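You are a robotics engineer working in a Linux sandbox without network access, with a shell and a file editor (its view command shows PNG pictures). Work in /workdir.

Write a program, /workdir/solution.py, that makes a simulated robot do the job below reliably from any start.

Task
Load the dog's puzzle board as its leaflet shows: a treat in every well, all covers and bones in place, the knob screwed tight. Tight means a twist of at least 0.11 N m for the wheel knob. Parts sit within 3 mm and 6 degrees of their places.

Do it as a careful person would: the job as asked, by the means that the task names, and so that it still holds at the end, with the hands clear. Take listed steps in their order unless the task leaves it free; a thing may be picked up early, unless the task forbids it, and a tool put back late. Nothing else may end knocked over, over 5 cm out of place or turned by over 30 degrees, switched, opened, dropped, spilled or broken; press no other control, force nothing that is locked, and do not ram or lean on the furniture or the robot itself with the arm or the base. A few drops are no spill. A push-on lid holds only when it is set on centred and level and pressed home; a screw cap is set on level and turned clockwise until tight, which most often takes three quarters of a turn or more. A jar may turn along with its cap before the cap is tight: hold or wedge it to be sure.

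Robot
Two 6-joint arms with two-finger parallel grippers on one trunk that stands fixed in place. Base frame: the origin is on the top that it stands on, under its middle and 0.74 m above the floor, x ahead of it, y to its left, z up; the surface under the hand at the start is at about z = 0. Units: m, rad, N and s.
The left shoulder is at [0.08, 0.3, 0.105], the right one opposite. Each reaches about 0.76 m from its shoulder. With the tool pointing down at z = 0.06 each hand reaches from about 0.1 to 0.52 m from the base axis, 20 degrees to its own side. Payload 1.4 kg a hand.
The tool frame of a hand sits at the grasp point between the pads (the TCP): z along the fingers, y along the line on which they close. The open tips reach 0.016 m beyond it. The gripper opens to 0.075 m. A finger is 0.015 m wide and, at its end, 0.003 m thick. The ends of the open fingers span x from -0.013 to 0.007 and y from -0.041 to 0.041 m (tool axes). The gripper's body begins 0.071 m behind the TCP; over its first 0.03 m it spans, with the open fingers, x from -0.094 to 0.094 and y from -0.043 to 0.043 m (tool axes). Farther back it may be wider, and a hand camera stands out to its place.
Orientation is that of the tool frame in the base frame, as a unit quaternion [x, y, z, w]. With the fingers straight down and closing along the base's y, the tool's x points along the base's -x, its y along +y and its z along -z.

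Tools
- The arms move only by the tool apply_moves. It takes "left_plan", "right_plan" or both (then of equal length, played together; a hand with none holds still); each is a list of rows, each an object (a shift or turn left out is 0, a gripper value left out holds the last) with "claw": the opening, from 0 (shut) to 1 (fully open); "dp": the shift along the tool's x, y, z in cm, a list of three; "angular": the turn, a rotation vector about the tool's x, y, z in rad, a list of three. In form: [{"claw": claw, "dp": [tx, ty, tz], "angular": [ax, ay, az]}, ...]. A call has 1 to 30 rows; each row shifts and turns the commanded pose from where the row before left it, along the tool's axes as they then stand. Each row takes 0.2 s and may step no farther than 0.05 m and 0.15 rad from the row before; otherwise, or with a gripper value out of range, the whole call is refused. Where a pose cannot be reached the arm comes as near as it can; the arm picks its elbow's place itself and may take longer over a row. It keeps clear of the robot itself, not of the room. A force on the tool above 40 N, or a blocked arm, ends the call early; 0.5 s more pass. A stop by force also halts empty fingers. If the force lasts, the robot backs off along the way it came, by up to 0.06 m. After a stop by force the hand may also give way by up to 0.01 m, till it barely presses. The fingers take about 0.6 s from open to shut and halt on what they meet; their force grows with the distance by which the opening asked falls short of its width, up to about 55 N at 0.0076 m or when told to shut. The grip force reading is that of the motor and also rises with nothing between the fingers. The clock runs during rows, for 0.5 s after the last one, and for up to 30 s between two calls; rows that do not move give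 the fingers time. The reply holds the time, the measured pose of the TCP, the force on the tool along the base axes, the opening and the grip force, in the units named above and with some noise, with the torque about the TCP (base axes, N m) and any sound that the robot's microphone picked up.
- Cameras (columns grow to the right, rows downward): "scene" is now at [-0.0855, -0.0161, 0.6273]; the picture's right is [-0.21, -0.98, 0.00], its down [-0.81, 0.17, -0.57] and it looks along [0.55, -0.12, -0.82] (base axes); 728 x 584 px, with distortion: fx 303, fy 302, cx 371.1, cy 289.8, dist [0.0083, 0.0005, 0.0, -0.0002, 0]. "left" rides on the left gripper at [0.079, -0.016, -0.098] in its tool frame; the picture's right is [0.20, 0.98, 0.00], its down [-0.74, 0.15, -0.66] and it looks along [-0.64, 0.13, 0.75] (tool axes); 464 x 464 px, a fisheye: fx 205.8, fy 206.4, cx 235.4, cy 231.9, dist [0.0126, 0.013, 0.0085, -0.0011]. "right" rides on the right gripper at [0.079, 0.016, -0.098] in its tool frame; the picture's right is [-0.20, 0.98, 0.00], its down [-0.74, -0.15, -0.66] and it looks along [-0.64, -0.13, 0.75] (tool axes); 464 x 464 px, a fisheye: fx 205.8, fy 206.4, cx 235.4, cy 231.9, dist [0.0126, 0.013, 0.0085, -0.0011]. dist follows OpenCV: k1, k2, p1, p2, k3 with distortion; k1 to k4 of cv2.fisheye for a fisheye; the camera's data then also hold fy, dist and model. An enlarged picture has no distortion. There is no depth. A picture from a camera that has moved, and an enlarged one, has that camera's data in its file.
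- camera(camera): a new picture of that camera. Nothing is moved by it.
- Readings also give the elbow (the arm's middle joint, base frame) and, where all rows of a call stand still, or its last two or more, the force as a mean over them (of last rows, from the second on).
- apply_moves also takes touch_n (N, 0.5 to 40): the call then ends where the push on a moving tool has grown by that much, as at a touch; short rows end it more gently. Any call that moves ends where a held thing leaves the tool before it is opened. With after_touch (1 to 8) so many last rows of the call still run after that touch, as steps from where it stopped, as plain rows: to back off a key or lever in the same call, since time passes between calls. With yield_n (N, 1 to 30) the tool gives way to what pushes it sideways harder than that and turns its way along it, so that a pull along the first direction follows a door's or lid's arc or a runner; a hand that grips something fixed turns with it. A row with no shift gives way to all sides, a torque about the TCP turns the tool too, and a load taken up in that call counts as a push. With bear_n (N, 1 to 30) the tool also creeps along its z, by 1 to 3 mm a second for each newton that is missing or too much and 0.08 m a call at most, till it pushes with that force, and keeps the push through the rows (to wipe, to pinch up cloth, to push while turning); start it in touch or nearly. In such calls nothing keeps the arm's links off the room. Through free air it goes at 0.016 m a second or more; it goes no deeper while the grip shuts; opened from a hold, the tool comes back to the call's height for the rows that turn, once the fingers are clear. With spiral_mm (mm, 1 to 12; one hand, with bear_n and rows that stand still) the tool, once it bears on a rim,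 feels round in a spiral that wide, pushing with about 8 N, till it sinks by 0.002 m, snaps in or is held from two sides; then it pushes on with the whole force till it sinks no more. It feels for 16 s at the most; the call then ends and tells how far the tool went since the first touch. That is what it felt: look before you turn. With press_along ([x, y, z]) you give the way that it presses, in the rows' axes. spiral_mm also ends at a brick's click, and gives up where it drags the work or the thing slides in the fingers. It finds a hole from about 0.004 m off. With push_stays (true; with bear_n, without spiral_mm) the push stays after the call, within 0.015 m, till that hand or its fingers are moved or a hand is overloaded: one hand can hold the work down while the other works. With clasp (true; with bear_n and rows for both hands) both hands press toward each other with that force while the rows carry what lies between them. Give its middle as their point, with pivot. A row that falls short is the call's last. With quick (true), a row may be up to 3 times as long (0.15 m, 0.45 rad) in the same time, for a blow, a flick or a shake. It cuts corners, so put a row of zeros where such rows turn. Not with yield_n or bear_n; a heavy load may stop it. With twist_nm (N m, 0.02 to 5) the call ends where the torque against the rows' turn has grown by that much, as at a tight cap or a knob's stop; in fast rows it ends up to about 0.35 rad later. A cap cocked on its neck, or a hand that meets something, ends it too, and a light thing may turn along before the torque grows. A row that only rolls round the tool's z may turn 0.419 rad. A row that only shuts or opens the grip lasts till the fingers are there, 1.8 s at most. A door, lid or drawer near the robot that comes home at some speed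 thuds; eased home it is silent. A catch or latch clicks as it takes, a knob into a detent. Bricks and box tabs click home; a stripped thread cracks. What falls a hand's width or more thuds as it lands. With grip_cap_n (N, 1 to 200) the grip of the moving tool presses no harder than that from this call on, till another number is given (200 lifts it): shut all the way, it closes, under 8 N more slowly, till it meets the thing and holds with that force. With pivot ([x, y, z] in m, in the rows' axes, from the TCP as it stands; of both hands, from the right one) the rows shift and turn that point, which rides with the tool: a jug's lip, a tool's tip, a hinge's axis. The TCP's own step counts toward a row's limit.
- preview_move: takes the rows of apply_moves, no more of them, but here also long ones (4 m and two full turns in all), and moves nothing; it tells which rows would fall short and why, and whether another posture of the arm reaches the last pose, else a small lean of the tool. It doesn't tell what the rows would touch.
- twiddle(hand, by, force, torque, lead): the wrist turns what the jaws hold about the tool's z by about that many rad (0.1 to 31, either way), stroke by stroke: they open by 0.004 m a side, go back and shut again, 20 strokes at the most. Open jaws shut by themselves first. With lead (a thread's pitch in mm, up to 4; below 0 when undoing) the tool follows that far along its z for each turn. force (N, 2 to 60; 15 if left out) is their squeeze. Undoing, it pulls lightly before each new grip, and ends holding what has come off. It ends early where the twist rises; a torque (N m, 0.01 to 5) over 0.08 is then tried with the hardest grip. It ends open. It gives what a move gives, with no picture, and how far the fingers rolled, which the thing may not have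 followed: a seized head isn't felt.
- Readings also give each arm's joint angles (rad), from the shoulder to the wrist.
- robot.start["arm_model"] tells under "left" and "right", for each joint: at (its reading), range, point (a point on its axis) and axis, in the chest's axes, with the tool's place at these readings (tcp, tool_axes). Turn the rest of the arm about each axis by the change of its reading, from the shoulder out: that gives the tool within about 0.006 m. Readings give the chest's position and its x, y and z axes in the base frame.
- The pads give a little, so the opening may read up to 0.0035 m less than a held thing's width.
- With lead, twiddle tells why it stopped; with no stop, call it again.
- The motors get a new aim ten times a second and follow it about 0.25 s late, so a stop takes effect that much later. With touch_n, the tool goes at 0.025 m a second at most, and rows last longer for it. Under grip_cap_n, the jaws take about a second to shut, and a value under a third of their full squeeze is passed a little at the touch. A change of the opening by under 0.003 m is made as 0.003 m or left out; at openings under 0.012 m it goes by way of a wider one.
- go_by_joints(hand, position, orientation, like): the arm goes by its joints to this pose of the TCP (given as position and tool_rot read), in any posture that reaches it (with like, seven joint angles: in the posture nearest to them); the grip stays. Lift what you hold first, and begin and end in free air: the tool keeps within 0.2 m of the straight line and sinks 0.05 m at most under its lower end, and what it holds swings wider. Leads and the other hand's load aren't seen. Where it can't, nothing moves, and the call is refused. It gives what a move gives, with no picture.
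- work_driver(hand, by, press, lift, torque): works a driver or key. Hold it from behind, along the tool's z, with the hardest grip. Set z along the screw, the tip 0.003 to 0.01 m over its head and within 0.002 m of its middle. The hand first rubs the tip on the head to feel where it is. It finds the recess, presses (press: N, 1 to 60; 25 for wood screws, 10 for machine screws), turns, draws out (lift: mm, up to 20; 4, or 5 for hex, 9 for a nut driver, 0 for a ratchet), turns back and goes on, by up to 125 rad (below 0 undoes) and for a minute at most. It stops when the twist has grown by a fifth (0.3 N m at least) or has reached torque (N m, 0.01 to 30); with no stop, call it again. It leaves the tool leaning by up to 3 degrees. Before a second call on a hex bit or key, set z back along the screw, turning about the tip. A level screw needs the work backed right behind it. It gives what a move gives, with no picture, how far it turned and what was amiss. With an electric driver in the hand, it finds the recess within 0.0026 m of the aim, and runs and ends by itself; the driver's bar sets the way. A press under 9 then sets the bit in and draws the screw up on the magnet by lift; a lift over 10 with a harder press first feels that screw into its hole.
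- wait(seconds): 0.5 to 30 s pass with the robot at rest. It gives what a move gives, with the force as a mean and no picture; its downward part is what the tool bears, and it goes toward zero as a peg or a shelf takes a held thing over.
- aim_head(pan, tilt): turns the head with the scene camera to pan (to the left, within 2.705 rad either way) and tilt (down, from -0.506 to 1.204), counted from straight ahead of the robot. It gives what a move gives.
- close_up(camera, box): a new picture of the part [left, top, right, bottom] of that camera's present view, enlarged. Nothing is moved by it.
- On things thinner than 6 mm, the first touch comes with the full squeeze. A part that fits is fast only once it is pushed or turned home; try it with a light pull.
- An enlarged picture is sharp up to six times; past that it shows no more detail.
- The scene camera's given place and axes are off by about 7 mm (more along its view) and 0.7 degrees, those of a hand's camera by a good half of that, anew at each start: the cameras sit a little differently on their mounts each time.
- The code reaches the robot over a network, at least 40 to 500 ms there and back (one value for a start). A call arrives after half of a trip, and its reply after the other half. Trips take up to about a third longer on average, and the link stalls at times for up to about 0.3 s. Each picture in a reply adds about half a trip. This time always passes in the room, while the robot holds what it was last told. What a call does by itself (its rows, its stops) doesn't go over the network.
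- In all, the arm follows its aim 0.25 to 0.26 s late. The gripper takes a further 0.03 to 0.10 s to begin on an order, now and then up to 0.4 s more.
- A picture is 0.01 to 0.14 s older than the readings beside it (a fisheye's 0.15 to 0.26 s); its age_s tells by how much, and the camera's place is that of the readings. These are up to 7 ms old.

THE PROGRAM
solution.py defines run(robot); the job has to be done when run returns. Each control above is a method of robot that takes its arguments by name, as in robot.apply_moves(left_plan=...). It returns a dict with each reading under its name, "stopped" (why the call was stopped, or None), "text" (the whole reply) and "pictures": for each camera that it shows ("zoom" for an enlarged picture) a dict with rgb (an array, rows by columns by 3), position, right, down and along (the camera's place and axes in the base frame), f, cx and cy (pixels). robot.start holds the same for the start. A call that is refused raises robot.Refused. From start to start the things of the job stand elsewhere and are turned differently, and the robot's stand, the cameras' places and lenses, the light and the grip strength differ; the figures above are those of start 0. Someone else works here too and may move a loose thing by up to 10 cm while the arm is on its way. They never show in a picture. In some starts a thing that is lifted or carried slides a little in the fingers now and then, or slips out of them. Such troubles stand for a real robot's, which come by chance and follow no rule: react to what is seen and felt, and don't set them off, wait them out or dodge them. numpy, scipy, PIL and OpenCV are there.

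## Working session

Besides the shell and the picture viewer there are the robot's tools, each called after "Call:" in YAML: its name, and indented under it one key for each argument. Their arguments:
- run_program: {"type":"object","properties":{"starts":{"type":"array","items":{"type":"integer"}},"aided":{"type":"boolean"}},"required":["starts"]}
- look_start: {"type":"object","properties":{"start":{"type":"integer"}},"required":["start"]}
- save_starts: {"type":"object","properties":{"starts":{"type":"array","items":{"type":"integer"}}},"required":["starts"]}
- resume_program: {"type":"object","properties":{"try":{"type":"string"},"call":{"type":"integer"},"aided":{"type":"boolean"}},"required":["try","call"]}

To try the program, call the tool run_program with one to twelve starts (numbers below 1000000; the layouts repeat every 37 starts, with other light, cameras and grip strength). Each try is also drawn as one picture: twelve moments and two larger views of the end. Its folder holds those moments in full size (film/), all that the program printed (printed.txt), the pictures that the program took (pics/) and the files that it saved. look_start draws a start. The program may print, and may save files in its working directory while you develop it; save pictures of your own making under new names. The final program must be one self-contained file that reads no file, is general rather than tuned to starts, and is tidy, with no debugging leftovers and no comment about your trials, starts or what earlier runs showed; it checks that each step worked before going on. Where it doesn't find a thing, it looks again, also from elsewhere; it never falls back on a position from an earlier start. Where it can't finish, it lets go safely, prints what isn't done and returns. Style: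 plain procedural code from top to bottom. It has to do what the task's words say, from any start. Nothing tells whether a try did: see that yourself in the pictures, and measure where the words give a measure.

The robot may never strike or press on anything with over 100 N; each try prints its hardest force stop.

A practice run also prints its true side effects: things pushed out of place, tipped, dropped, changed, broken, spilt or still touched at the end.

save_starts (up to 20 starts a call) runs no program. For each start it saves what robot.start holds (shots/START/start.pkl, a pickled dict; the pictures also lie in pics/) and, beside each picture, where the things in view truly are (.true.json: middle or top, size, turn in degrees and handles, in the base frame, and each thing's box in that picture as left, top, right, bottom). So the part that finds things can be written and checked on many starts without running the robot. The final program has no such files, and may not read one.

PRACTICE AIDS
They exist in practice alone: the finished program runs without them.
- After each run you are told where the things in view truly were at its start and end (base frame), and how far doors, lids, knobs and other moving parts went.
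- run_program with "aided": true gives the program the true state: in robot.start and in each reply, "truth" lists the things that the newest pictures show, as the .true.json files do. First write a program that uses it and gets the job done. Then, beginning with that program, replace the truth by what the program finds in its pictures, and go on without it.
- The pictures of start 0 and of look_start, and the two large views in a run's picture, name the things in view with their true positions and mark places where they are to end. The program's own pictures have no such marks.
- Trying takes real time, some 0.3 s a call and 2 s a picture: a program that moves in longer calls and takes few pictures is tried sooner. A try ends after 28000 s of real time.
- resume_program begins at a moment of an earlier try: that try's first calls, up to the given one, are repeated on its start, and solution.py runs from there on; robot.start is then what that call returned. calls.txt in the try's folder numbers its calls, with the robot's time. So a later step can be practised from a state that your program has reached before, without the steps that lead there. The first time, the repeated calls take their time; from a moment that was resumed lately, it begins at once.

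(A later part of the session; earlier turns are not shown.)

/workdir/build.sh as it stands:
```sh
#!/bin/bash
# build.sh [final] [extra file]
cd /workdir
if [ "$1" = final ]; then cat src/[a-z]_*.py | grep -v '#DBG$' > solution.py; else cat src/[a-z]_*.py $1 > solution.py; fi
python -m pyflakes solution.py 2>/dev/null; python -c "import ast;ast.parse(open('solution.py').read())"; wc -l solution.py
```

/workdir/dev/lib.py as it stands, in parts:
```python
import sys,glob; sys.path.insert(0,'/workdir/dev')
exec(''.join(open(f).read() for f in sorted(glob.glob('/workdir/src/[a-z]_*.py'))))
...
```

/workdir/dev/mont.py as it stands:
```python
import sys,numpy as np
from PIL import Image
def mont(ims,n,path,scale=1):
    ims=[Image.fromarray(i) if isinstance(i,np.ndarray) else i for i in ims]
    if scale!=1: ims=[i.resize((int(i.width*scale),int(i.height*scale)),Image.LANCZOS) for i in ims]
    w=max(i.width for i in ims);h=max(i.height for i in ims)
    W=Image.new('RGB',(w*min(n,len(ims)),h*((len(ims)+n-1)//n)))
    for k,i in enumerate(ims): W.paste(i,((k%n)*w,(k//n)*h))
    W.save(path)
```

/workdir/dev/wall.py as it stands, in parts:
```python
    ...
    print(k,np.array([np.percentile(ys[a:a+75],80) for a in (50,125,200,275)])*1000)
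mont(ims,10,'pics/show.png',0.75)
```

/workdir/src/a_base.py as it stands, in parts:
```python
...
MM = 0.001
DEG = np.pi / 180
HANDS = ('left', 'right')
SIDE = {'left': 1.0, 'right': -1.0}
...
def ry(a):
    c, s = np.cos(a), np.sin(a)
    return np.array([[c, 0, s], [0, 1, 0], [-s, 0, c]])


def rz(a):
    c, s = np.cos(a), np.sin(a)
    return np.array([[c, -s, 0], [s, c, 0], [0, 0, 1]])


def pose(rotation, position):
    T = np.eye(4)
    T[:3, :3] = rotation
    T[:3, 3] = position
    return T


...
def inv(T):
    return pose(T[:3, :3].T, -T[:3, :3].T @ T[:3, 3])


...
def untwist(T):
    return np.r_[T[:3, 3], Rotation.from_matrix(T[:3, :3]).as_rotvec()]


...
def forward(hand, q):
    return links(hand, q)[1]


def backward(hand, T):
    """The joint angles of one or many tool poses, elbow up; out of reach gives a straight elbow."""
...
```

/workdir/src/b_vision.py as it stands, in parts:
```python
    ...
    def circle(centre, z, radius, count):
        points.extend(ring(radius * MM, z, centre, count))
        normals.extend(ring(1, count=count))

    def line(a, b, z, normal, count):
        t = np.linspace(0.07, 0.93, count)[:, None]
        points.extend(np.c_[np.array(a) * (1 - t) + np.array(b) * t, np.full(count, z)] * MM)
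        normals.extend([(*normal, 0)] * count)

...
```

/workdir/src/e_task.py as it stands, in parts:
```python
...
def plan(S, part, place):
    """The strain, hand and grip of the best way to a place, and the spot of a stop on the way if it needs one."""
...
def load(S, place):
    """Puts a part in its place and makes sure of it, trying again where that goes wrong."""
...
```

```bash
cd /workdir && cat > dev/exp6.py <<'EOF'


def run(robot):
    now = robot.start
    rec = []
    def rd(now, h): return pose(Rotation.from_quat(now[h + '_tool_rot']).as_matrix(), now[h + '_position'])
    cmd = {h: rd(now, h) for h in HANDS}
    def go(qs, tag, rows=1, rest=2):
        plans = {}
        for h in HANDS:
            q0 = backward(h, cmd[h]); plan = []
            for k in range(rows):
                T = forward(h, q0 + (qs[h] - q0) * (k + 1) / rows)
                step = untwist(inv(cmd[h]) @ T); cmd[h] = T
                plan.append({'dp': (100 * step[:3]).tolist(), 'angular': step[3:].tolist()})
            plans[h + '_plan'] = plan + [{'dp': [0, 0, 0]}] * rest
        r = robot.apply_moves(**plans)
        rec.append(dict(tag=tag, cmd={h: qs[h].copy() for h in HANDS}, now={k: v for k, v in r.items() if k != 'pictures'}))
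    base = {h: backward(h, pose(rz(-0.3 * SIDE[h]) @ ry(np.pi), [0.36, 0.15 * SIDE[h], 0.13])) for h in HANDS}
    go(base, 'base', 15)
    print(rec[-1]['now']['text'])
    q = {h: base[h].copy() for h in HANDS}
    for j in range(6):
        size = [0.1, 0.1, 0.1, 0.2, 0.2, 0.2][j] * DEG
        for d in [8] + [-1] * 14 + [1] * 10:
            for h in HANDS: q[h][j] += d * size
            go(q, f'j{j}')
    for k in range(4):
        r = robot.wait(seconds=3)
        rec.append(dict(tag='wait', cmd={h: q[h].copy() for h in HANDS}, now={k: v for k, v in r.items() if k != 'pictures'}))
    dice = np.random.default_rng(1)
    for k in range(60):
        for h in HANDS: q[h] = base[h] + dice.normal(0, 1, 6) * (0.4 if k < 30 else 2) * DEG
        go(q, 'rand', 1 if k % 2 else 4)
    pickle.dump(rec, open('rec.pkl', 'wb'))
EOF
./build.sh dev/exp6.py
```

```text
1726 solution.py
```

Call:
run_program:
  starts: [0,1,10]

```text
start 0: the program crashed; ended at 264 s after 187 calls; force stops 0; side effects: none; picture: runs/010_start0/film.png
truly, at the start (base frame, m): puzzle board middle [0.36, -0.04, 0.033], turned -90.0 degrees; dog treat middle [0.381, 0.206, 0.01], turned -89.0 degrees; dog treat middle [0.428, 0.235, 0.01], turned -66.0 degrees; dog treat middle [0.427, 0.29, 0.01], turned -43.0 degrees; dog treat middle [0.379, 0.316, 0.01], turned -20.0 degrees; dog treat middle [0.332, 0.288, 0.01], turned 3.0 degrees; dog treat middle [0.333, 0.233, 0.01], turned 26.0 degrees; dog treat middle [0.38, 0.261, 0.01], turned 49.0 degrees; puzzle wheel middle [0.487, -0.388, 0.011], turned -97.0 degrees; hiding cup middle [0.445, -0.269, 0.021], turned 136.0 degrees; hiding cup middle [0.508, 0.014, 0.021], turned -22.0 degrees; puzzle slider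 middle [0.34, -0.298, 0.014], turned 112.0 degrees; locking bone middle [0.224, -0.284, 0.011], turned -40.0 degrees; puzzle slider middle [0.516, -0.09, 0.014], turned -35.0 degrees; locking bone middle [0.332, -0.423, 0.011], turned 83.0 degrees; wheel knob middle [0.127, -0.138, 0.011], turned -36.0 degrees
truly, at the end (base frame, m): puzzle board middle [0.36, -0.04, 0.033], turned -90.0 degrees; dog treat middle [0.381, 0.206, 0.01], turned -89.0 degrees; dog treat middle [0.428, 0.235, 0.01], turned -66.0 degrees; dog treat middle [0.427, 0.29, 0.01], turned -43.0 degrees; dog treat middle [0.379, 0.316, 0.01], turned -20.0 degrees; dog treat middle [0.332, 0.288, 0.01], turned 3.0 degrees; dog treat middle [0.333, 0.233, 0.01], turned 26.0 degrees; dog treat middle [0.38, 0.261, 0.01], turned 49.0 degrees; puzzle wheel middle [0.487, -0.388, 0.011], turned -97.0 degrees; hiding cup middle [0.445, -0.269, 0.021], turned 136.0 degrees; hiding cup middle [0.508, 0.014, 0.021], turned -22.0 degrees; puzzle slider middle [0.34, -0.298, 0.014], turned 112.0 degrees; locking bone middle [0.224, -0.284, 0.011], turned -40.0 degrees; puzzle slider middle [0.516, -0.09, 0.014], turned -35.0 degrees; locking bone middle [0.332, -0.423, 0.011], turned 83.0 degrees; wheel knob middle [0.127, -0.138, 0.011], turned -36.0 degrees
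time_s: 4.0
left_position: [0.3608, 0.1502, 0.1272]
left_tool_rot: [0.15, 0.989, 0.0, -0.001]
left_contact_force: [1.0, -0.3, -1.0]
left_mean force: [0.83, 0.35, -0.56]
left_moment: [-0.02, -0.01, 0.0]
left_grip_width: 0.075
left_gripper_force: 0.1
left_joint angles: [0.443, 0.424, 0.0, 1.3, 1.419, 1.571, 0.145]
left_elbow: [0.176, 0.2451, 0.346]
right_position: [0.36, -0.1516, 0.129]
right_tool_rot: [-0.149, 0.989, 0.0, -0.002]
right_contact_force: [-0.9, -1.1, -0.1]
right_mean force: [0.15, -0.72, -0.73]
right_moment: [0.02, 0.0, -0.01]
right_grip_width: 0.075
right_gripper_force: 0.2
right_joint angles: [0.44, 0.422, 0.0, 1.297, 1.428, 1.569, 0.141]
right_elbow: [0.1761, -0.245, 0.346]
left joints allow a turn about the tool's z of: [2.269, -1.92]
right joints allow a turn about the tool's z of: [1.92, -2.269]
chest position: [-0.0, -0.0, 0.105]
chest axes: [[1.0, 0.0, 0.0], [0.0, 1.0, 0.0], [0.0, 0.0, 1.0]]
head pan, tilt: [-0.213, 0.969]
Traceback (most recent call last):
  File "solution.py", line 1725, in run
    go(q, 'rand', 1 if k % 2 else 4)
    ~~^^^^^^^^^^^^^^^^^^^^^^^^^^^^^^
  File "solution.py", line 1708, in go
    r = robot.apply_moves(**plans)
Refused: row 1 steps farther than a row can; nothing moved

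start 1: the program crashed; ended at 238 s after 187 calls; force stops 0; side effects: none; picture: runs/010_start1/film.png
truly, at the start (base frame, m): puzzle board middle [0.322, -0.038, 0.033], turned -90.0 degrees; dog treat middle [0.307, 0.195, 0.01], turned -92.0 degrees; dog treat middle [0.355, 0.221, 0.01], turned -69.0 degrees; dog treat middle [0.357, 0.276, 0.01], turned -46.0 degrees; dog treat middle [0.31, 0.305, 0.01], turned -23.0 degrees; dog treat middle [0.262, 0.279, 0.01], turned 0.0 degrees; dog treat middle [0.26, 0.224, 0.01], turned 23.0 degrees; dog treat middle [0.308, 0.25, 0.01], turned 46.0 degrees; puzzle wheel middle [0.475, -0.416, 0.011], turned 99.0 degrees; hiding cup middle [0.458, 0.187, 0.021], turned 163.0 degrees; hiding cup middle [0.187, 0.082, 0.021], turned -124.0 degrees; puzzle slider middle [0.153, -0.044, 0.014], turned -144.0 degrees; locking bone middle [0.14, -0.181, 0.011], turned 108.0 degrees; puzzle slider middle [0.469, -0.014, 0.014], turned 45.0 degrees; locking bone middle [0.233, -0.28, 0.011], turned 129.0 degrees; wheel knob middle [0.478, -0.228, 0.011], turned -73.0 degrees
truly, at the end (base frame, m): puzzle board middle [0.317, -0.077, 0.033], turned -90.0 degrees; dog treat middle [0.307, 0.195, 0.01], turned -92.0 degrees; dog treat middle [0.355, 0.221, 0.01], turned -69.0 degrees; dog treat middle [0.357, 0.276, 0.01], turned -46.0 degrees; dog treat middle [0.31, 0.305, 0.01], turned -23.0 degrees; dog treat middle [0.262, 0.279, 0.01], turned 0.0 degrees; dog treat middle [0.26, 0.224, 0.01], turned 23.0 degrees; dog treat middle [0.308, 0.25, 0.01], turned 46.0 degrees; puzzle wheel middle [0.475, -0.416, 0.011], turned 99.0 degrees; hiding cup middle [0.458, 0.187, 0.021], turned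 163.0 degrees; hiding cup middle [0.187, 0.082, 0.021], turned -124.0 degrees; puzzle slider middle [0.153, -0.044, 0.014], turned -144.0 degrees; locking bone middle [0.14, -0.181, 0.011], turned 108.0 degrees; puzzle slider middle [0.469, -0.014, 0.014], turned 45.0 degrees; locking bone middle [0.233, -0.28, 0.011], turned 129.0 degrees; wheel knob middle [0.478, -0.228, 0.011], turned -73.0 degrees
time_s: 4.0
left_position: [0.3598, 0.1496, 0.1293]
left_tool_rot: [0.15, 0.989, 0.0, 0.0]
left_contact_force: [0.3, 0.2, -0.6]
left_mean force: [-0.01, 0.38, -0.37]
left_moment: [-0.04, 0.02, -0.03]
left_grip_width: 0.075
left_gripper_force: 0.1
left_joint angles: [0.447, 0.421, 0.0, 1.297, 1.424, 1.571, 0.143]
left_elbow: [0.1749, 0.2451, 0.3459]
right_position: [0.3592, -0.1501, 0.1282]
right_tool_rot: [-0.15, 0.989, -0.001, -0.002]
right_contact_force: [0.8, -0.4, 0.2]
right_mean force: [1.54, 0.18, 0.07]
right_moment: [0.01, 0.03, 0.01]
right_grip_width: 0.075
right_gripper_force: 0.0
right_joint angles: [0.445, 0.421, 0.0, 1.302, 1.424, 1.571, 0.145]
right_elbow: [0.1751, -0.245, 0.3461]
left joints allow a turn about the tool's z of: [2.269, -1.92]
right joints allow a turn about the tool's z of: [1.92, -2.269]
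chest position: [-0.0001, 0.0, 0.1051]
chest axes: [[1.0, 0.0, 0.0], [0.0, 1.0, 0.0], [0.0, 0.0, 1.0]]
head pan, tilt: [-0.192, 1.147]
Traceback (most recent call last):
  File "solution.py", line 1725, in run
    go(q, 'rand', 1 if k % 2 else 4)
    ~~^^^^^^^^^^^^^^^^^^^^^^^^^^^^^^
  File "solution.py", line 1708, in go
    r = robot.apply_moves(**plans)
Refused: row 1 steps farther than a row can; nothing moved

start 10: the program crashed; ended at 241 s after 187 calls; force stops 0; side effects: none; picture: runs/010_start10/film.png
truly, at the start (base frame, m): puzzle board middle [0.36, 0.01, 0.033], turned -90.0 degrees; dog treat middle [0.311, 0.275, 0.01], turned -77.0 degrees; dog treat middle [0.351, 0.312, 0.01], turned -54.0 degrees; dog treat middle [0.339, 0.366, 0.01], turned -31.0 degrees; dog treat middle [0.286, 0.382, 0.01], turned -8.0 degrees; dog treat middle [0.246, 0.344, 0.01], turned 15.0 degrees; dog treat middle [0.259, 0.291, 0.01], turned 38.0 degrees; dog treat middle [0.299, 0.328, 0.01], turned 61.0 degrees; puzzle wheel middle [0.578, -0.328, 0.011], turned -94.0 degrees; hiding cup middle [0.523, -0.088, 0.021], turned 85.0 degrees; hiding cup middle [0.516, 0.339, 0.021], turned 169.0 degrees; puzzle slider middle [0.314, -0.334, 0.014], turned -62.0 degrees; locking bone middle [0.44, -0.224, 0.011], turned -176.0 degrees; puzzle slider middle [0.179, -0.146, 0.014], turned 60.0 degrees; locking bone middle [0.412, -0.429, 0.011], turned -35.0 degrees; wheel knob middle [0.234, -0.302, 0.011], turned 86.0 degrees
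truly, at the end (base frame, m): puzzle board middle [0.36, 0.01, 0.033], turned -90.0 degrees; dog treat middle [0.311, 0.275, 0.01], turned -77.0 degrees; dog treat middle [0.351, 0.312, 0.01], turned -54.0 degrees; dog treat middle [0.339, 0.366, 0.01], turned -31.0 degrees; dog treat middle [0.286, 0.382, 0.01], turned -8.0 degrees; dog treat middle [0.246, 0.344, 0.01], turned 15.0 degrees; dog treat middle [0.259, 0.291, 0.01], turned 38.0 degrees; dog treat middle [0.299, 0.328, 0.01], turned 61.0 degrees; puzzle wheel middle [0.578, -0.328, 0.011], turned -94.0 degrees; hiding cup middle [0.523, -0.088, 0.021], turned 85.0 degrees; hiding cup middle [0.516, 0.339, 0.021], turned 169.0 degrees; puzzle slider middle [0.314, -0.334, 0.014], turned -62.0 degrees; locking bone middle [0.44, -0.224, 0.011], turned -176.0 degrees; puzzle slider middle [0.179, -0.146, 0.014], turned 60.0 degrees; locking bone middle [0.412, -0.429, 0.011], turned -35.0 degrees; wheel knob middle [0.234, -0.302, 0.011], turned 86.0 degrees
time_s: 4.0
left_position: [0.3615, 0.149, 0.1283]
left_tool_rot: [0.151, 0.989, 0.0, 0.0]
left_contact_force: [1.7, -0.8, -0.4]
left_mean force: [2.71, -0.63, 0.53]
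left_moment: [-0.03, 0.01, -0.02]
left_grip_width: 0.075
left_gripper_force: 0.1
left_joint angles: [0.447, 0.429, 0.0, 1.29, 1.424, 1.571, 0.143]
left_elbow: [0.177, 0.244, 0.345]
right_position: [0.3601, -0.1506, 0.1282]
right_tool_rot: [-0.149, 0.989, 0.001, -0.004]
right_contact_force: [2.1, 0.2, 0.2]
right_mean force: [3.76, 1.24, 1.05]
right_moment: [-0.02, 0.04, 0.0]
right_grip_width: 0.075
right_gripper_force: 0.2
right_joint angles: [0.442, 0.426, 0.0, 1.295, 1.426, 1.567, 0.143]
right_elbow: [0.177, -0.2451, 0.345]
left joints allow a turn about the tool's z of: [2.269, -1.92]
right joints allow a turn about the tool's z of: [1.92, -2.269]
chest position: [0.0, -0.0001, 0.1051]
chest axes: [[1.0, 0.0, 0.0], [0.0, 1.0, 0.0], [0.0, 0.0, 1.0]]
head pan, tilt: [-0.035, 0.974]
Traceback (most recent call last):
  File "solution.py", line 1725, in run
    go(q, 'rand', 1 if k % 2 else 4)
    ~~^^^^^^^^^^^^^^^^^^^^^^^^^^^^^^
  File "solution.py", line 1708, in go
    r = robot.apply_moves(**plans)
Refused: row 1 steps farther than a row can; nothing moved
```

```bash
cd /workdir && sed -i "s/(0.4 if k < 30 else 2) \* DEG/(0.4 if k < 30 else 1.2) * DEG/; s/go(q, 'rand', 1 if k % 2 else 4)/go(q, 'rand', 2 if k % 2 else 6); pickle.dump(rec, open('rec.pkl', 'wb'))/; s/^    print(rec.*//" dev/exp6.py && ./build.sh dev/exp6.py
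```

```text
1726 solution.py
```

Call:
run_program:
  starts: [0,10]
  aided: true

```text
start 0: the program ran to its end; ended at 329 s after 215 calls; force stops 0; side effects: none; picture: runs/011_start0/film.png
truly, at the start (base frame, m): puzzle board middle [0.36, -0.04, 0.033], turned -90.0 degrees; dog treat middle [0.381, 0.206, 0.01], turned -89.0 degrees; dog treat middle [0.428, 0.235, 0.01], turned -66.0 degrees; dog treat middle [0.427, 0.29, 0.01], turned -43.0 degrees; dog treat middle [0.379, 0.316, 0.01], turned -20.0 degrees; dog treat middle [0.332, 0.288, 0.01], turned 3.0 degrees; dog treat middle [0.333, 0.233, 0.01], turned 26.0 degrees; dog treat middle [0.38, 0.261, 0.01], turned 49.0 degrees; puzzle wheel middle [0.487, -0.388, 0.011], turned -97.0 degrees; hiding cup middle [0.445, -0.269, 0.021], turned 136.0 degrees; hiding cup middle [0.508, 0.014, 0.021], turned -22.0 degrees; puzzle slider middle [0.34, -0.298, 0.014], turned 112.0 degrees; locking bone middle [0.224, -0.284, 0.011], turned -40.0 degrees; puzzle slider middle [0.516, -0.09, 0.014], turned -35.0 degrees; locking bone middle [0.332, -0.423, 0.011], turned 83.0 degrees; wheel knob middle [0.127, -0.138, 0.011], turned -36.0 degrees
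truly, at the end (base frame, m): puzzle board middle [0.36, -0.04, 0.033], turned -90.0 degrees; dog treat middle [0.381, 0.206, 0.01], turned -89.0 degrees; dog treat middle [0.428, 0.235, 0.01], turned -66.0 degrees; dog treat middle [0.427, 0.29, 0.01], turned -43.0 degrees; dog treat middle [0.379, 0.316, 0.01], turned -20.0 degrees; dog treat middle [0.332, 0.288, 0.01], turned 3.0 degrees; dog treat middle [0.333, 0.233, 0.01], turned 26.0 degrees; dog treat middle [0.38, 0.261, 0.01], turned 49.0 degrees; puzzle wheel middle [0.487, -0.388, 0.011], turned -97.0 degrees; hiding cup middle [0.445, -0.269, 0.021], turned 136.0 degrees; hiding cup middle [0.508, 0.014, 0.021], turned -22.0 degrees; puzzle slider middle [0.34, -0.298, 0.014], turned 112.0 degrees; locking bone middle [0.224, -0.284, 0.011], turned -40.0 degrees; puzzle slider middle [0.516, -0.09, 0.014], turned -35.0 degrees; locking bone middle [0.332, -0.423, 0.011], turned 83.0 degrees; wheel knob middle [0.127, -0.138, 0.011], turned -36.0 degrees

start 10: the program ran to its end; ended at 302 s after 215 calls; force stops 0; side effects: none; picture: runs/011_start10/film.png
truly, at the start (base frame, m): puzzle board middle [0.36, 0.01, 0.033], turned -90.0 degrees; dog treat middle [0.311, 0.275, 0.01], turned -77.0 degrees; dog treat middle [0.351, 0.312, 0.01], turned -54.0 degrees; dog treat middle [0.339, 0.366, 0.01], turned -31.0 degrees; dog treat middle [0.286, 0.382, 0.01], turned -8.0 degrees; dog treat middle [0.246, 0.344, 0.01], turned 15.0 degrees; dog treat middle [0.259, 0.291, 0.01], turned 38.0 degrees; dog treat middle [0.299, 0.328, 0.01], turned 61.0 degrees; puzzle wheel middle [0.578, -0.328, 0.011], turned -94.0 degrees; hiding cup middle [0.523, -0.088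, 0.021], turned 85.0 degrees; hiding cup middle [0.516, 0.339, 0.021], turned 169.0 degrees; puzzle slider middle [0.314, -0.334, 0.014], turned -62.0 degrees; locking bone middle [0.44, -0.224, 0.011], turned -176.0 degrees; puzzle slider middle [0.179, -0.146, 0.014], turned 60.0 degrees; locking bone middle [0.412, -0.429, 0.011], turned -35.0 degrees; wheel knob middle [0.234, -0.302, 0.011], turned 86.0 degrees
truly, at the end (base frame, m): puzzle board middle [0.36, 0.01, 0.033], turned -90.0 degrees; dog treat middle [0.311, 0.275, 0.01], turned -77.0 degrees; dog treat middle [0.351, 0.312, 0.01], turned -54.0 degrees; dog treat middle [0.339, 0.366, 0.01], turned -31.0 degrees; dog treat middle [0.286, 0.382, 0.01], turned -8.0 degrees; dog treat middle [0.246, 0.344, 0.01], turned 15.0 degrees; dog treat middle [0.259, 0.291, 0.01], turned 38.0 degrees; dog treat middle [0.299, 0.328, 0.01], turned 61.0 degrees; puzzle wheel middle [0.578, -0.328, 0.011], turned -94.0 degrees; hiding cup middle [0.523, -0.088, 0.021], turned 85.0 degrees; hiding cup middle [0.516, 0.339, 0.021], turned 169.0 degrees; puzzle slider middle [0.314, -0.334, 0.014], turned -62.0 degrees; locking bone middle [0.44, -0.224, 0.011], turned -176.0 degrees; puzzle slider middle [0.179, -0.146, 0.014], turned 60.0 degrees; locking bone middle [0.412, -0.429, 0.011], turned -35.0 degrees; wheel knob middle [0.234, -0.302, 0.011], turned 86.0 degrees
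```

```bash
cd /workdir && cat > dev/fr.py <<'EOF'
import sys; sys.path.insert(0,'/workdir/dev')
from lib import *
import matplotlib
EOF
python dev/fr.py; cat > dev/fr.py <<'EOF'
import sys; sys.path.insert(0,'/workdir/dev')
from lib import *
def rd(now,h): return pose(Rotation.from_quat(now[h+'_tool_rot']).as_matrix(), now[h+'_position'])
W,H=300,220
img=np.full((4*H,6*W,3),255,np.uint8)
row=0
for run in ('011_start0','011_start10'):
    rec=pickle.load(open(f'runs/{run}/rec.pkl','rb'))
    for h in HANDS:
        for j in range(6):
            R=[r for r in rec if r['tag']==f'j{j}']
            c=np.array([r['cmd'][h][j] for r in R])/DEG; q=np.array([backward(h,rd(r['now'],h))[j] for r in R])/DEG
            c0=c.mean(); sc=130 if j<3 else 65
            P=lambda a,b:(int(j*W+W/2+(a-c0)*sc),int(row*H+H/2-(b-c0)*sc))
            cv2.line(img,P(c.min(),c.min()),P(c.max(),c.max()),(200,200,200),1)
            for k in range(len(c)-1): cv2.line(img,P(c[k],q[k]),P(c[k+1],q[k+1]),(255,0,0) if k<14 else (0,0,255),1); cv2.circle(img,P(c[k],q[k]),2,(0,0,0),-1)
            cv2.putText(img,f'{run[-2:]} {h} j{j}',(j*W+5,row*H+15),0,.5,(0,0,0))
        print(run,h,'wait',[((backward(h,rd(r['now'],h))-r['cmd'][h])/DEG).round(2).tolist() for r in rec if r['tag']=='wait'][::3])
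        row+=1
cv2.imwrite('pics/show.png',img)
EOF
python dev/fr.py
```

```text
011_start0 left wait [[-0.22, -0.05, 0.15, -0.06, -0.31, -0.67], [-0.22, -0.05, 0.15, -0.06, -0.31, -0.67]]
011_start0 right wait [[-0.14, 0.08, 0.06, 0.06, -0.03, -0.58], [-0.14, 0.1, -0.0, 0.09, -0.03, -0.59]]
011_start10 left wait [[-0.06, 0.24, -0.18, 0.03, -0.06, -0.37], [-0.06, 0.24, -0.18, 0.03, -0.06, -0.37]]
011_start10 right wait [[-0.13, 0.08, -0.13, -0.01, -0.08, -0.58], [-0.14, 0.07, -0.11, -0.01, -0.08, -0.59]]Traceback (most recent call last):
  File "/workdir/dev/fr.py", line 3, in <module>
    import matplotlib
ModuleNotFoundError: No module named 'matplotlib'
```

View /workdir/pics/show.png

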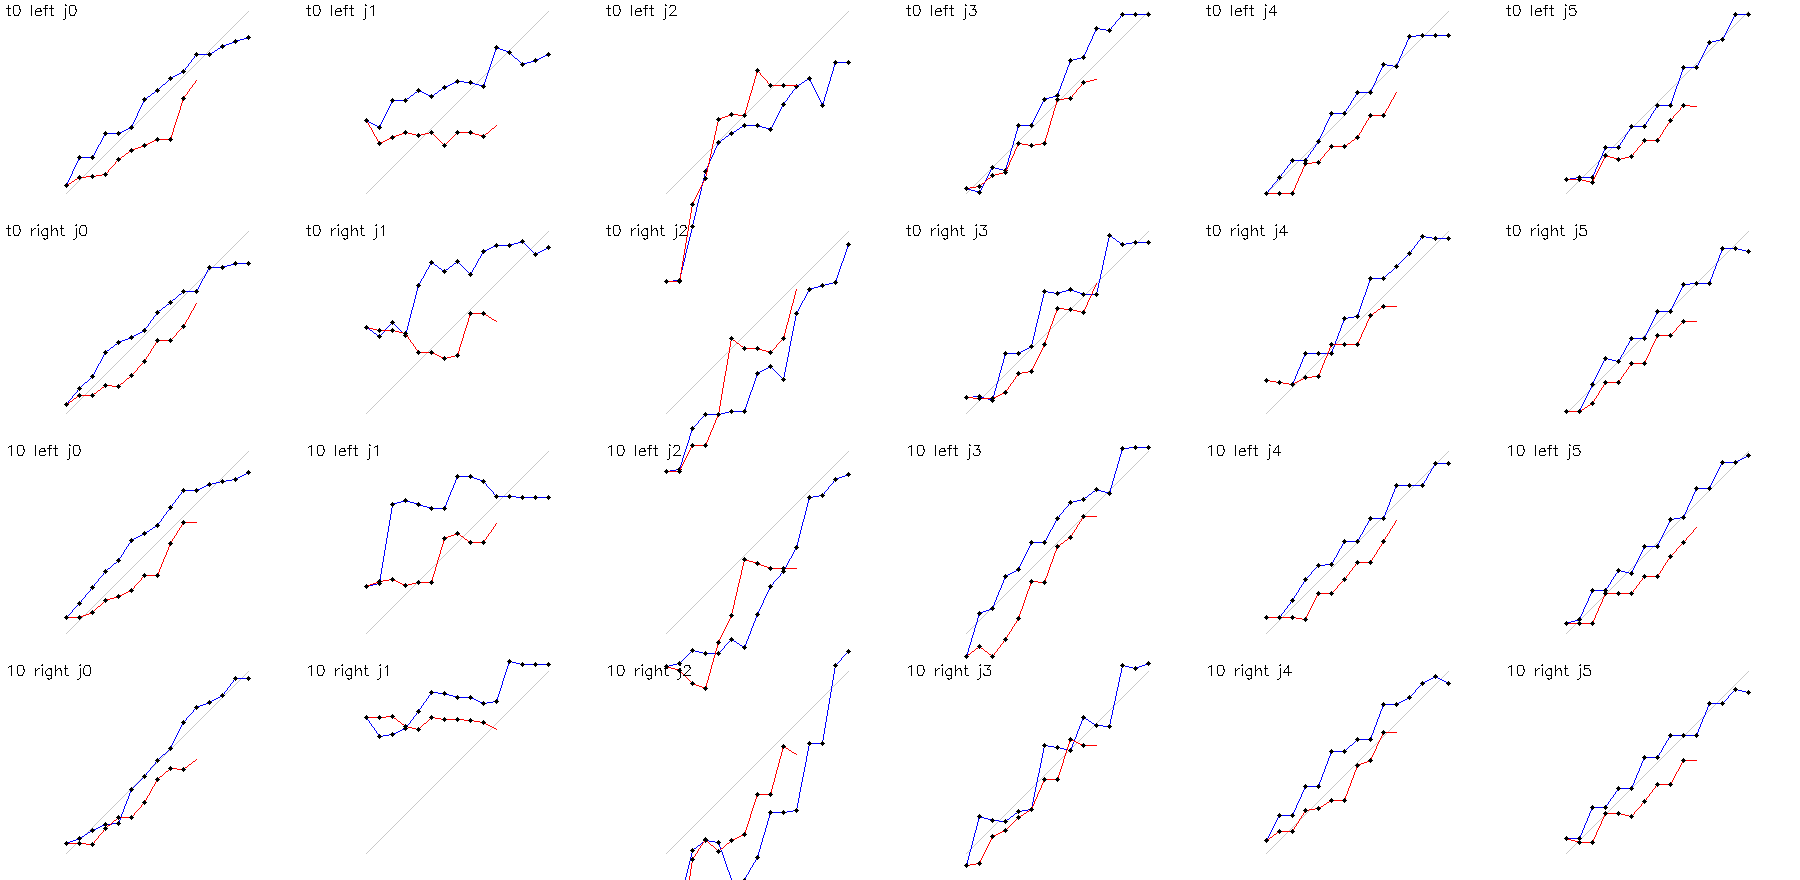

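```bash
cd /workdir && cat > dev/fr2.py <<'EOF'
import sys; sys.path.insert(0,'/workdir/dev')
from lib import *
def rd(now,h): return pose(Rotation.from_quat(now[h+'_tool_rot']).as_matrix(), now[h+'_position'])
rec=pickle.load(open('runs/011_start0/rec.pkl','rb')); h='left'
t=0
for k,r in enumerate(rec):
    T=rd(r['now'],h); C=forward(h,r['cmd'][h])
    if r['tag'] in('j1',) or (r['tag']=='rand' and k%30<14):
        qa=np.array(r['now'][h+'_joint angles'])
        print(r['tag'],round(r['now']['time_s']-t,1),'dcmd',(C[:3,3]-P[:3,3])/MM,'err',(T[:3,3]-C[:3,3])/MM,'eq',(backward(h,T)-r['cmd'][h])/DEG,'F',r['now'][h+'_mean force'])
    t=r['now']['time_s']; P=C
for run in ('011_start0','011_start10'):
  rec=pickle.load(open(f'runs/{run}/rec.pkl','rb'))
  for h in HANDS:
    for tag in ('j0','j1','j2','j3','j4','rand'):
        E=np.array([(rd(r['now'],h)[:3,3]-forward(h,r['cmd'][h])[:3,3])/MM for r in rec if r['tag']==tag])
        print(run,h,tag,E.mean(0),E.std(0),abs(E).max(0))
EOF
python dev/fr2.py
```

```text
j1 1.4 dcmd [ 0.29 -0.13 -4.41] err [ 0.17 -0.46  1.01] eq [-0.07 -0.34  0.17 -0.28 -0.01  0.05] F [-0.83, -0.12, 0.74]
j1 1.2 dcmd [-0.03  0.02  0.55] err [ 0.   -0.48  0.45] eq [-0.08 -0.28  0.24 -0.3  -0.01  0.04] F [-2.11, 0.65, -1.51]
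j1 1.4 dcmd [-0.03  0.02  0.55] err [-0.06 -0.39  0.  ] eq [-0.08 -0.21  0.26 -0.29 -0.01  0.04] F [0.64, -0.12, 0.18]
j1 1.3 dcmd [-0.03  0.02  0.55] err [-0.03 -0.11  0.25] eq [-0.02 -0.01 -0.04  0.03  0.02  0.1 ] F [-1.98, 0.61, -1.64]
j1 1.2 dcmd [-0.04  0.02  0.55] err [-0.29 -0.63  0.2 ] eq [-0.17  0.12 -0.2   0.19 -0.09  0.06] F [-1.81, 0.97, -1.72]
j1 1.4 dcmd [-0.04  0.02  0.55] err [-0.35 -0.64 -0.85] eq [-0.14 -0.08  0.29 -0.26 -0.04 -0.02] F [2.85, -1.06, 0.54]
j1 1.2 dcmd [-0.04  0.02  0.55] err [-0.62 -0.46 -1.1 ] eq [-0.12  0.05  0.2  -0.09 -0.01 -0.  ] F [-0.74, 0.92, -1.16]
j1 1.4 dcmd [-0.04  0.02  0.55] err [-0.58 -0.48 -1.55] eq [-0.12  0.16  0.18 -0.07 -0.01 -0.  ] F [1.46, -0.38, -0.24]
j1 1.2 dcmd [-0.04  0.02  0.55] err [-0.84 -0.6  -1.4 ] eq [-0.15  0.22  0.07  0.07 -0.01 -0.03] F [-0.66, 0.65, -1.1]
j1 1.3 dcmd [-0.04  0.02  0.55] err [-0.2  -0.52 -0.85] eq [-0.13  0.24 -0.11  0.11 -0.08 -0.01] F [1.34, -0.63, 0.42]
j1 1.4 dcmd [-0.04  0.02  0.55] err [-0.36 -0.34 -1.3 ] eq [-0.1   0.39 -0.18  0.25 -0.04  0.02] F [0.78, -0.21, -0.66]
j1 1.2 dcmd [-0.04  0.02  0.55] err [-0.22 -0.36 -1.35] eq [-0.11  0.41 -0.21  0.24 -0.08  0.01] F [0.73, -0.23, -0.55]
j1 1.4 dcmd [-0.04  0.02  0.55] err [-0.17 -0.38 -1.8 ] eq [-0.11  0.51 -0.23  0.26 -0.08  0.01] F [0.31, -0.38, -0.44]
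j1 1.3 dcmd [-0.04  0.02  0.55] err [ 0.57 -0.9   0.15] eq [-0.14  0.41 -0.59  0.35 -0.1  -0.02] F [-0.14, 0.31, -0.58]
j1 1.3 dcmd [-0.04  0.02  0.55] err [ 0.41 -0.82 -0.5 ] eq [-0.13  0.56 -0.62  0.44 -0.07 -0.01] F [1.4, -0.72, 0.36]
j1 1.3 dcmd [ 0.04 -0.02 -0.55] err [-0.13 -0.3  -0.25] eq [-0.09  0.29 -0.3   0.3  -0.07  0.03] F [3.49, -1.67, 1.61]
j1 1.3 dcmd [ 0.04 -0.02 -0.55] err [-0.27 -0.18 -1.  ] eq [-0.07  0.23 -0.05  0.11 -0.03  0.05] F [3.17, -1.13, 1.35]
j1 1.3 dcmd [ 0.04 -0.02 -0.55] err [-0.32 -0.16 -0.45] eq [-0.12  0.17 -0.1   0.16 -0.14  0.  ] F [1.42, -0.51, 0.19]
j1 1.3 dcmd [ 0.04 -0.02 -0.55] err [-0.46 -0.14  0.1 ] eq [-0.12  0.04 -0.07  0.15 -0.14 -0.  ] F [1.67, -0.97, 0.57]
j1 1.3 dcmd [ 0.04 -0.02 -0.55] err [-1.2  -0.12  0.15] eq [-0.09 -0.04  0.05  0.19  0.03  0.03] F [-1.84, 0.71, -1.35]
j1 1.3 dcmd [ 0.04 -0.02 -0.55] err [-0.94  0.4   0.7 ] eq [-0.02 -0.23  0.17  0.06  0.    0.1 ] F [1.92, -0.86, 1.09]
j1 1.3 dcmd [ 0.04 -0.02 -0.55] err [-1.18  0.22  0.35] eq [-0.09 -0.23  0.26  0.02 -0.08  0.03] F [1.53, -0.73, 0.89]
j1 1.3 dcmd [ 0.04 -0.02 -0.55] err [-1.22  0.24  0.9 ] eq [-0.09 -0.33  0.26  0.02 -0.08  0.03] F [1.14, -0.72, 0.64]
j1 1.3 dcmd [ 0.04 -0.02 -0.55] err [-0.95 -0.24  0.95] eq [-0.12 -0.47  0.4  -0.23  0.    0.11] F [-4.07, 2.03, -1.9]
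j1 1.3 dcmd [ 0.04 -0.02 -0.55] err [-0.49 -0.13  1.2 ] eq [-0.06 -0.48  0.34 -0.26  0.    0.06] F [-0.76, 0.05, 0.19]
rand 2.3 dcmd [ 5.61 -3.45  0.21] err [-0.6   0.97  0.25] eq [ 0.17  0.03 -0.05  0.28  0.17  0.19] F [-1.05, 0.44, -0.17]
rand 1.5 dcmd [-2.7  -0.66  3.89] err [ 0.6  -0.07 -2.74] eq [ 0.05  0.32  0.21 -0.29  0.05  0.06] F [0.63, 0.32, -0.87]
rand 2.3 dcmd [-1.33 -4.55  3.07] err [-0.07  0.38 -3.21] eq [ 0.05  0.61 -0.02  0.15 -0.04 -0.12] F [0.49, -0.06, -0.93]
rand 1.5 dcmd [ 1.78  6.41 -0.94] err [-0.55 -0.93 -2.26] eq [-0.19  0.15  0.35 -0.28  0.03  0.18] F [-0.78, -0.21, -0.42]
rand 2.3 dcmd [ 1.8  -0.44 -6.01] err [-1.75 -0.39  1.44] eq [-0.28 -0.25  0.03  0.28 -0.23 -0.13] F [-1.55, 0.57, -0.13]
rand 1.5 dcmd [ 1.83 -1.58  3.16] err [-1.97 -0.81 -0.71] eq [-0.32  0.15  0.02  0.33 -0.15 -0.17] F [0.28, 0.23, -0.2]
rand 2.3 dcmd [-5.37  0.68 -2.26] err [-1.5   0.3  -1.55] eq [-0.12 -0.25  0.73 -0.34 -0.06  0.2 ] F [1.59, -0.46, 0.34]
rand 1.5 dcmd [4.12 2.07 1.2 ] err [-1.12 -1.26 -1.25] eq [-0.32 -0.05  0.37 -0.22 -0.14 -0.21] F [0.82, -0.47, 0.11]
rand 2.3 dcmd [-0.03 -1.1   2.62] err [-0.39 -0.86 -1.47] eq [-0.05  0.17  0.13 -0.1   0.19 -0.14] F [-1.6, 0.65, -0.99]
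rand 1.5 dcmd [ 2.81  0.37 -1.23] err [-0.47  0.08 -0.05] eq [ 0.    0.15 -0.15  0.26  0.1   0.18] F [-0.12, 0.21, -0.04]
rand 2.3 dcmd [-0.39  2.16  1.38] err [-0.57 -0.97 -1.83] eq [-0.23  0.18  0.19 -0.13 -0.12 -0.17] F [1.61, -0.67, 0.66]
rand 1.5 dcmd [ 0.89 -0.17  1.35] err [-1.06 -0.51 -2.77] eq [-0.2   0.13  0.51 -0.26 -0.18 -0.36] F [-1.15, 0.57, -1.35]
rand 2.3 dcmd [ 2.6   1.24 -3.77] err [-2.66 -0.65  0.3 ] eq [-0.34 -0.41  0.53 -0.01 -0.18 -0.32] F [-2.36, 1.06, -1.33]
rand 1.5 dcmd [-2.34 -4.16 -2.22] err [-0.92  0.51  1.01] eq [ 0.01 -0.13 -0.03  0.27 -0.04 -0.18] F [1.81, -0.68, 1.38]
rand 2.3 dcmd [ 4.35  6.68 -1.12] err [-1.57 -1.07  1.14] eq [-0.2  -0.04 -0.17  0.39  0.08 -0.29] F [-2.47, 0.88, -1.42]
rand 1.5 dcmd [  3.26 -13.21  -0.42] err [-1.82  0.64  0.16] eq [-0.19 -0.15  0.22  0.24 -0.37 -0.24] F [-2.45, 1.66, -1.5]
rand 2.3 dcmd [-18.15   4.04   6.77] err [-0.58  0.4  -1.21] eq [-0.13  0.11  0.17  0.04 -0.38 -0.36] F [-1.05, 0.66, -1.0]
rand 1.5 dcmd [11.56 10.61 -0.06] err [-2.44 -2.51 -0.36] eq [-0.5  -0.28  0.48 -0.18  0.01 -0.47] F [1.77, -1.55, 0.86]
rand 2.3 dcmd [ 7.41  3.89 14.57] err [-1.75 -1.19 -0.23] eq [-0.34 -0.03  0.12  0.16 -0.11 -0.16] F [1.8, -1.15, 0.89]
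rand 1.5 dcmd [-13.08 -10.02 -16.21] err [-0.56 -0.07  1.48] eq [-0.13 -0.21 -0.06  0.15 -0.24 -0.28] F [0.54, 0.26, 1.19]
rand 2.3 dcmd [11.41  8.72 -1.94] err [-1.67 -1.99  0.22] eq [-0.43 -0.11  0.12  0.05 -0.09 -0.3 ] F [-1.69, 0.58, -0.04]
rand 1.5 dcmd [-4.8  -3.7   0.47] err [-1.07  0.11  0.55] eq [-0.17 -0.3   0.29 -0.04 -0.37 -0.57] F [-2.15, 1.14, -1.16]
rand 2.3 dcmd [-11.31  -5.39 -10.06] err [-0.36 -0.1   0.81] eq [-0.3  -0.23  0.09 -0.04 -0.52 -0.03] F [0.61, 0.42, 0.58]
rand 1.5 dcmd [ 1.72  6.18 20.8 ] err [-0.95 -1.54 -1.84] eq [-0.35  0.23  0.14 -0.03 -0.2  -0.39] F [2.76, -1.8, 0.87]
rand 2.3 dcmd [-9.37 -2.1  -6.19] err [0.22 0.26 1.65] eq [-0.06 -0.27 -0.06  0.01 -0.33 -0.37] F [1.16, -0.47, 0.84]
rand 1.5 dcmd [ 10.55  -8.71 -12.6 ] err [-0.34 -2.02  0.85] eq [-0.46  0.01 -0.25  0.08 -0.28 -0.04] F [-4.79, 2.52, -2.67]
rand 2.4 dcmd [ 1.62 -1.16 22.65] err [-0.35 -0.27 -1.59] eq [ 0.08  0.54 -0.33  0.42  0.19 -0.42] F [-1.93, 1.42, -2.09]
rand 1.5 dcmd [-18.93 -10.16 -23.  ] err [0.18 0.29 2.1 ] eq [-0.11 -0.41  0.01 -0.04 -0.5  -0.56] F [1.33, -0.31, 1.02]
011_start0 left j0 [-0.67 -0.02 -0.56] [0.34 0.8  0.8 ] [1.32 1.85 2.3 ]
011_start0 left j1 [-0.39 -0.32 -0.24] [0.46 0.31 0.87] [1.22 0.9  1.8 ]
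011_start0 left j2 [-0.11 -0.4   0.24] [0.4  0.32 0.81] [0.9  1.43 2.1 ]
011_start0 left j3 [-0.57 -0.05  0.02] [0.6  0.41 0.53] [1.69 0.8  1.19]
011_start0 left j4 [-0.26 -0.08  0.07] [0.45 0.6  0.33] [1.05 1.04 0.74]
011_start0 left rand [-0.79 -0.58 -0.35] [0.81 0.87 1.35] [2.66 2.51 3.21]
011_start0 right j0 [ 0.26 -0.35  0.06] [0.54 0.55 0.54] [1.09 1.47 0.8 ]
011_start0 right j1 [ 0.75 -0.71 -0.08] [0.46 0.25 0.9 ] [1.46 1.18 1.81]
011_start0 right j2 [ 0.81 -0.33  0.7 ] [0.43 0.3  0.57] [1.78 1.12 1.56]
011_start0 right j3 [ 0.28 -0.69  0.07] [0.6  0.43 0.69] [1.38 1.53 1.74]
011_start0 right j4 [ 0.43 -0.54  0.07] [0.46 0.4  0.47] [1.32 1.49 1.02]
011_start0 right rand [-0.25  0.49  0.31] [0.84 1.05 1.3 ] [2.49 2.7  2.81]
011_start10 left j0 [ 1.09 -0.57 -1.68] [0.41 0.74 0.2 ] [1.86 2.02 1.9 ]
011_start10 left j1 [ 0.44 -0.63  0.02] [0.51 0.23 0.59] [1.44 1.08 1.71]
011_start10 left j2 [ 0.55 -0.92 -0.31] [0.39 0.44 0.67] [1.39 1.47 2.06]
011_start10 left j3 [ 0.2  -0.46 -0.45] [0.64 0.41 0.82] [1.23 1.3  2.04]
011_start10 left j4 [ 0.88 -0.19  0.12] [0.35 0.51 0.51] [1.53 1.04 0.91]
011_start10 left rand [ 0.17 -1.   -0.59] [0.82 0.67 1.26] [2.4  2.86 2.99]
011_start10 right j0 [ 0.1   0.19 -0.6 ] [0.64 0.66 0.9 ] [1.6  1.39 1.8 ]
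011_start10 right j1 [ 0.91 -0.19 -0.65] [0.42 0.4  1.24] [1.48 1.11 2.55]
011_start10 right j2 [0.49 0.18 0.4 ] [0.44 0.34 0.68] [1.3  1.01 1.66]
011_start10 right j3 [ 0.44  0.01 -0.39] [0.57 0.35 0.55] [1.33 0.81 1.58]
011_start10 right j4 [ 0.22 -0.1  -0.2 ] [0.3  0.4  0.47] [0.83 0.87 1.51]
011_start10 right rand [-0.33  0.81 -0.16] [0.8  1.13 1.35] [2.05 3.55 2.8 ]
```

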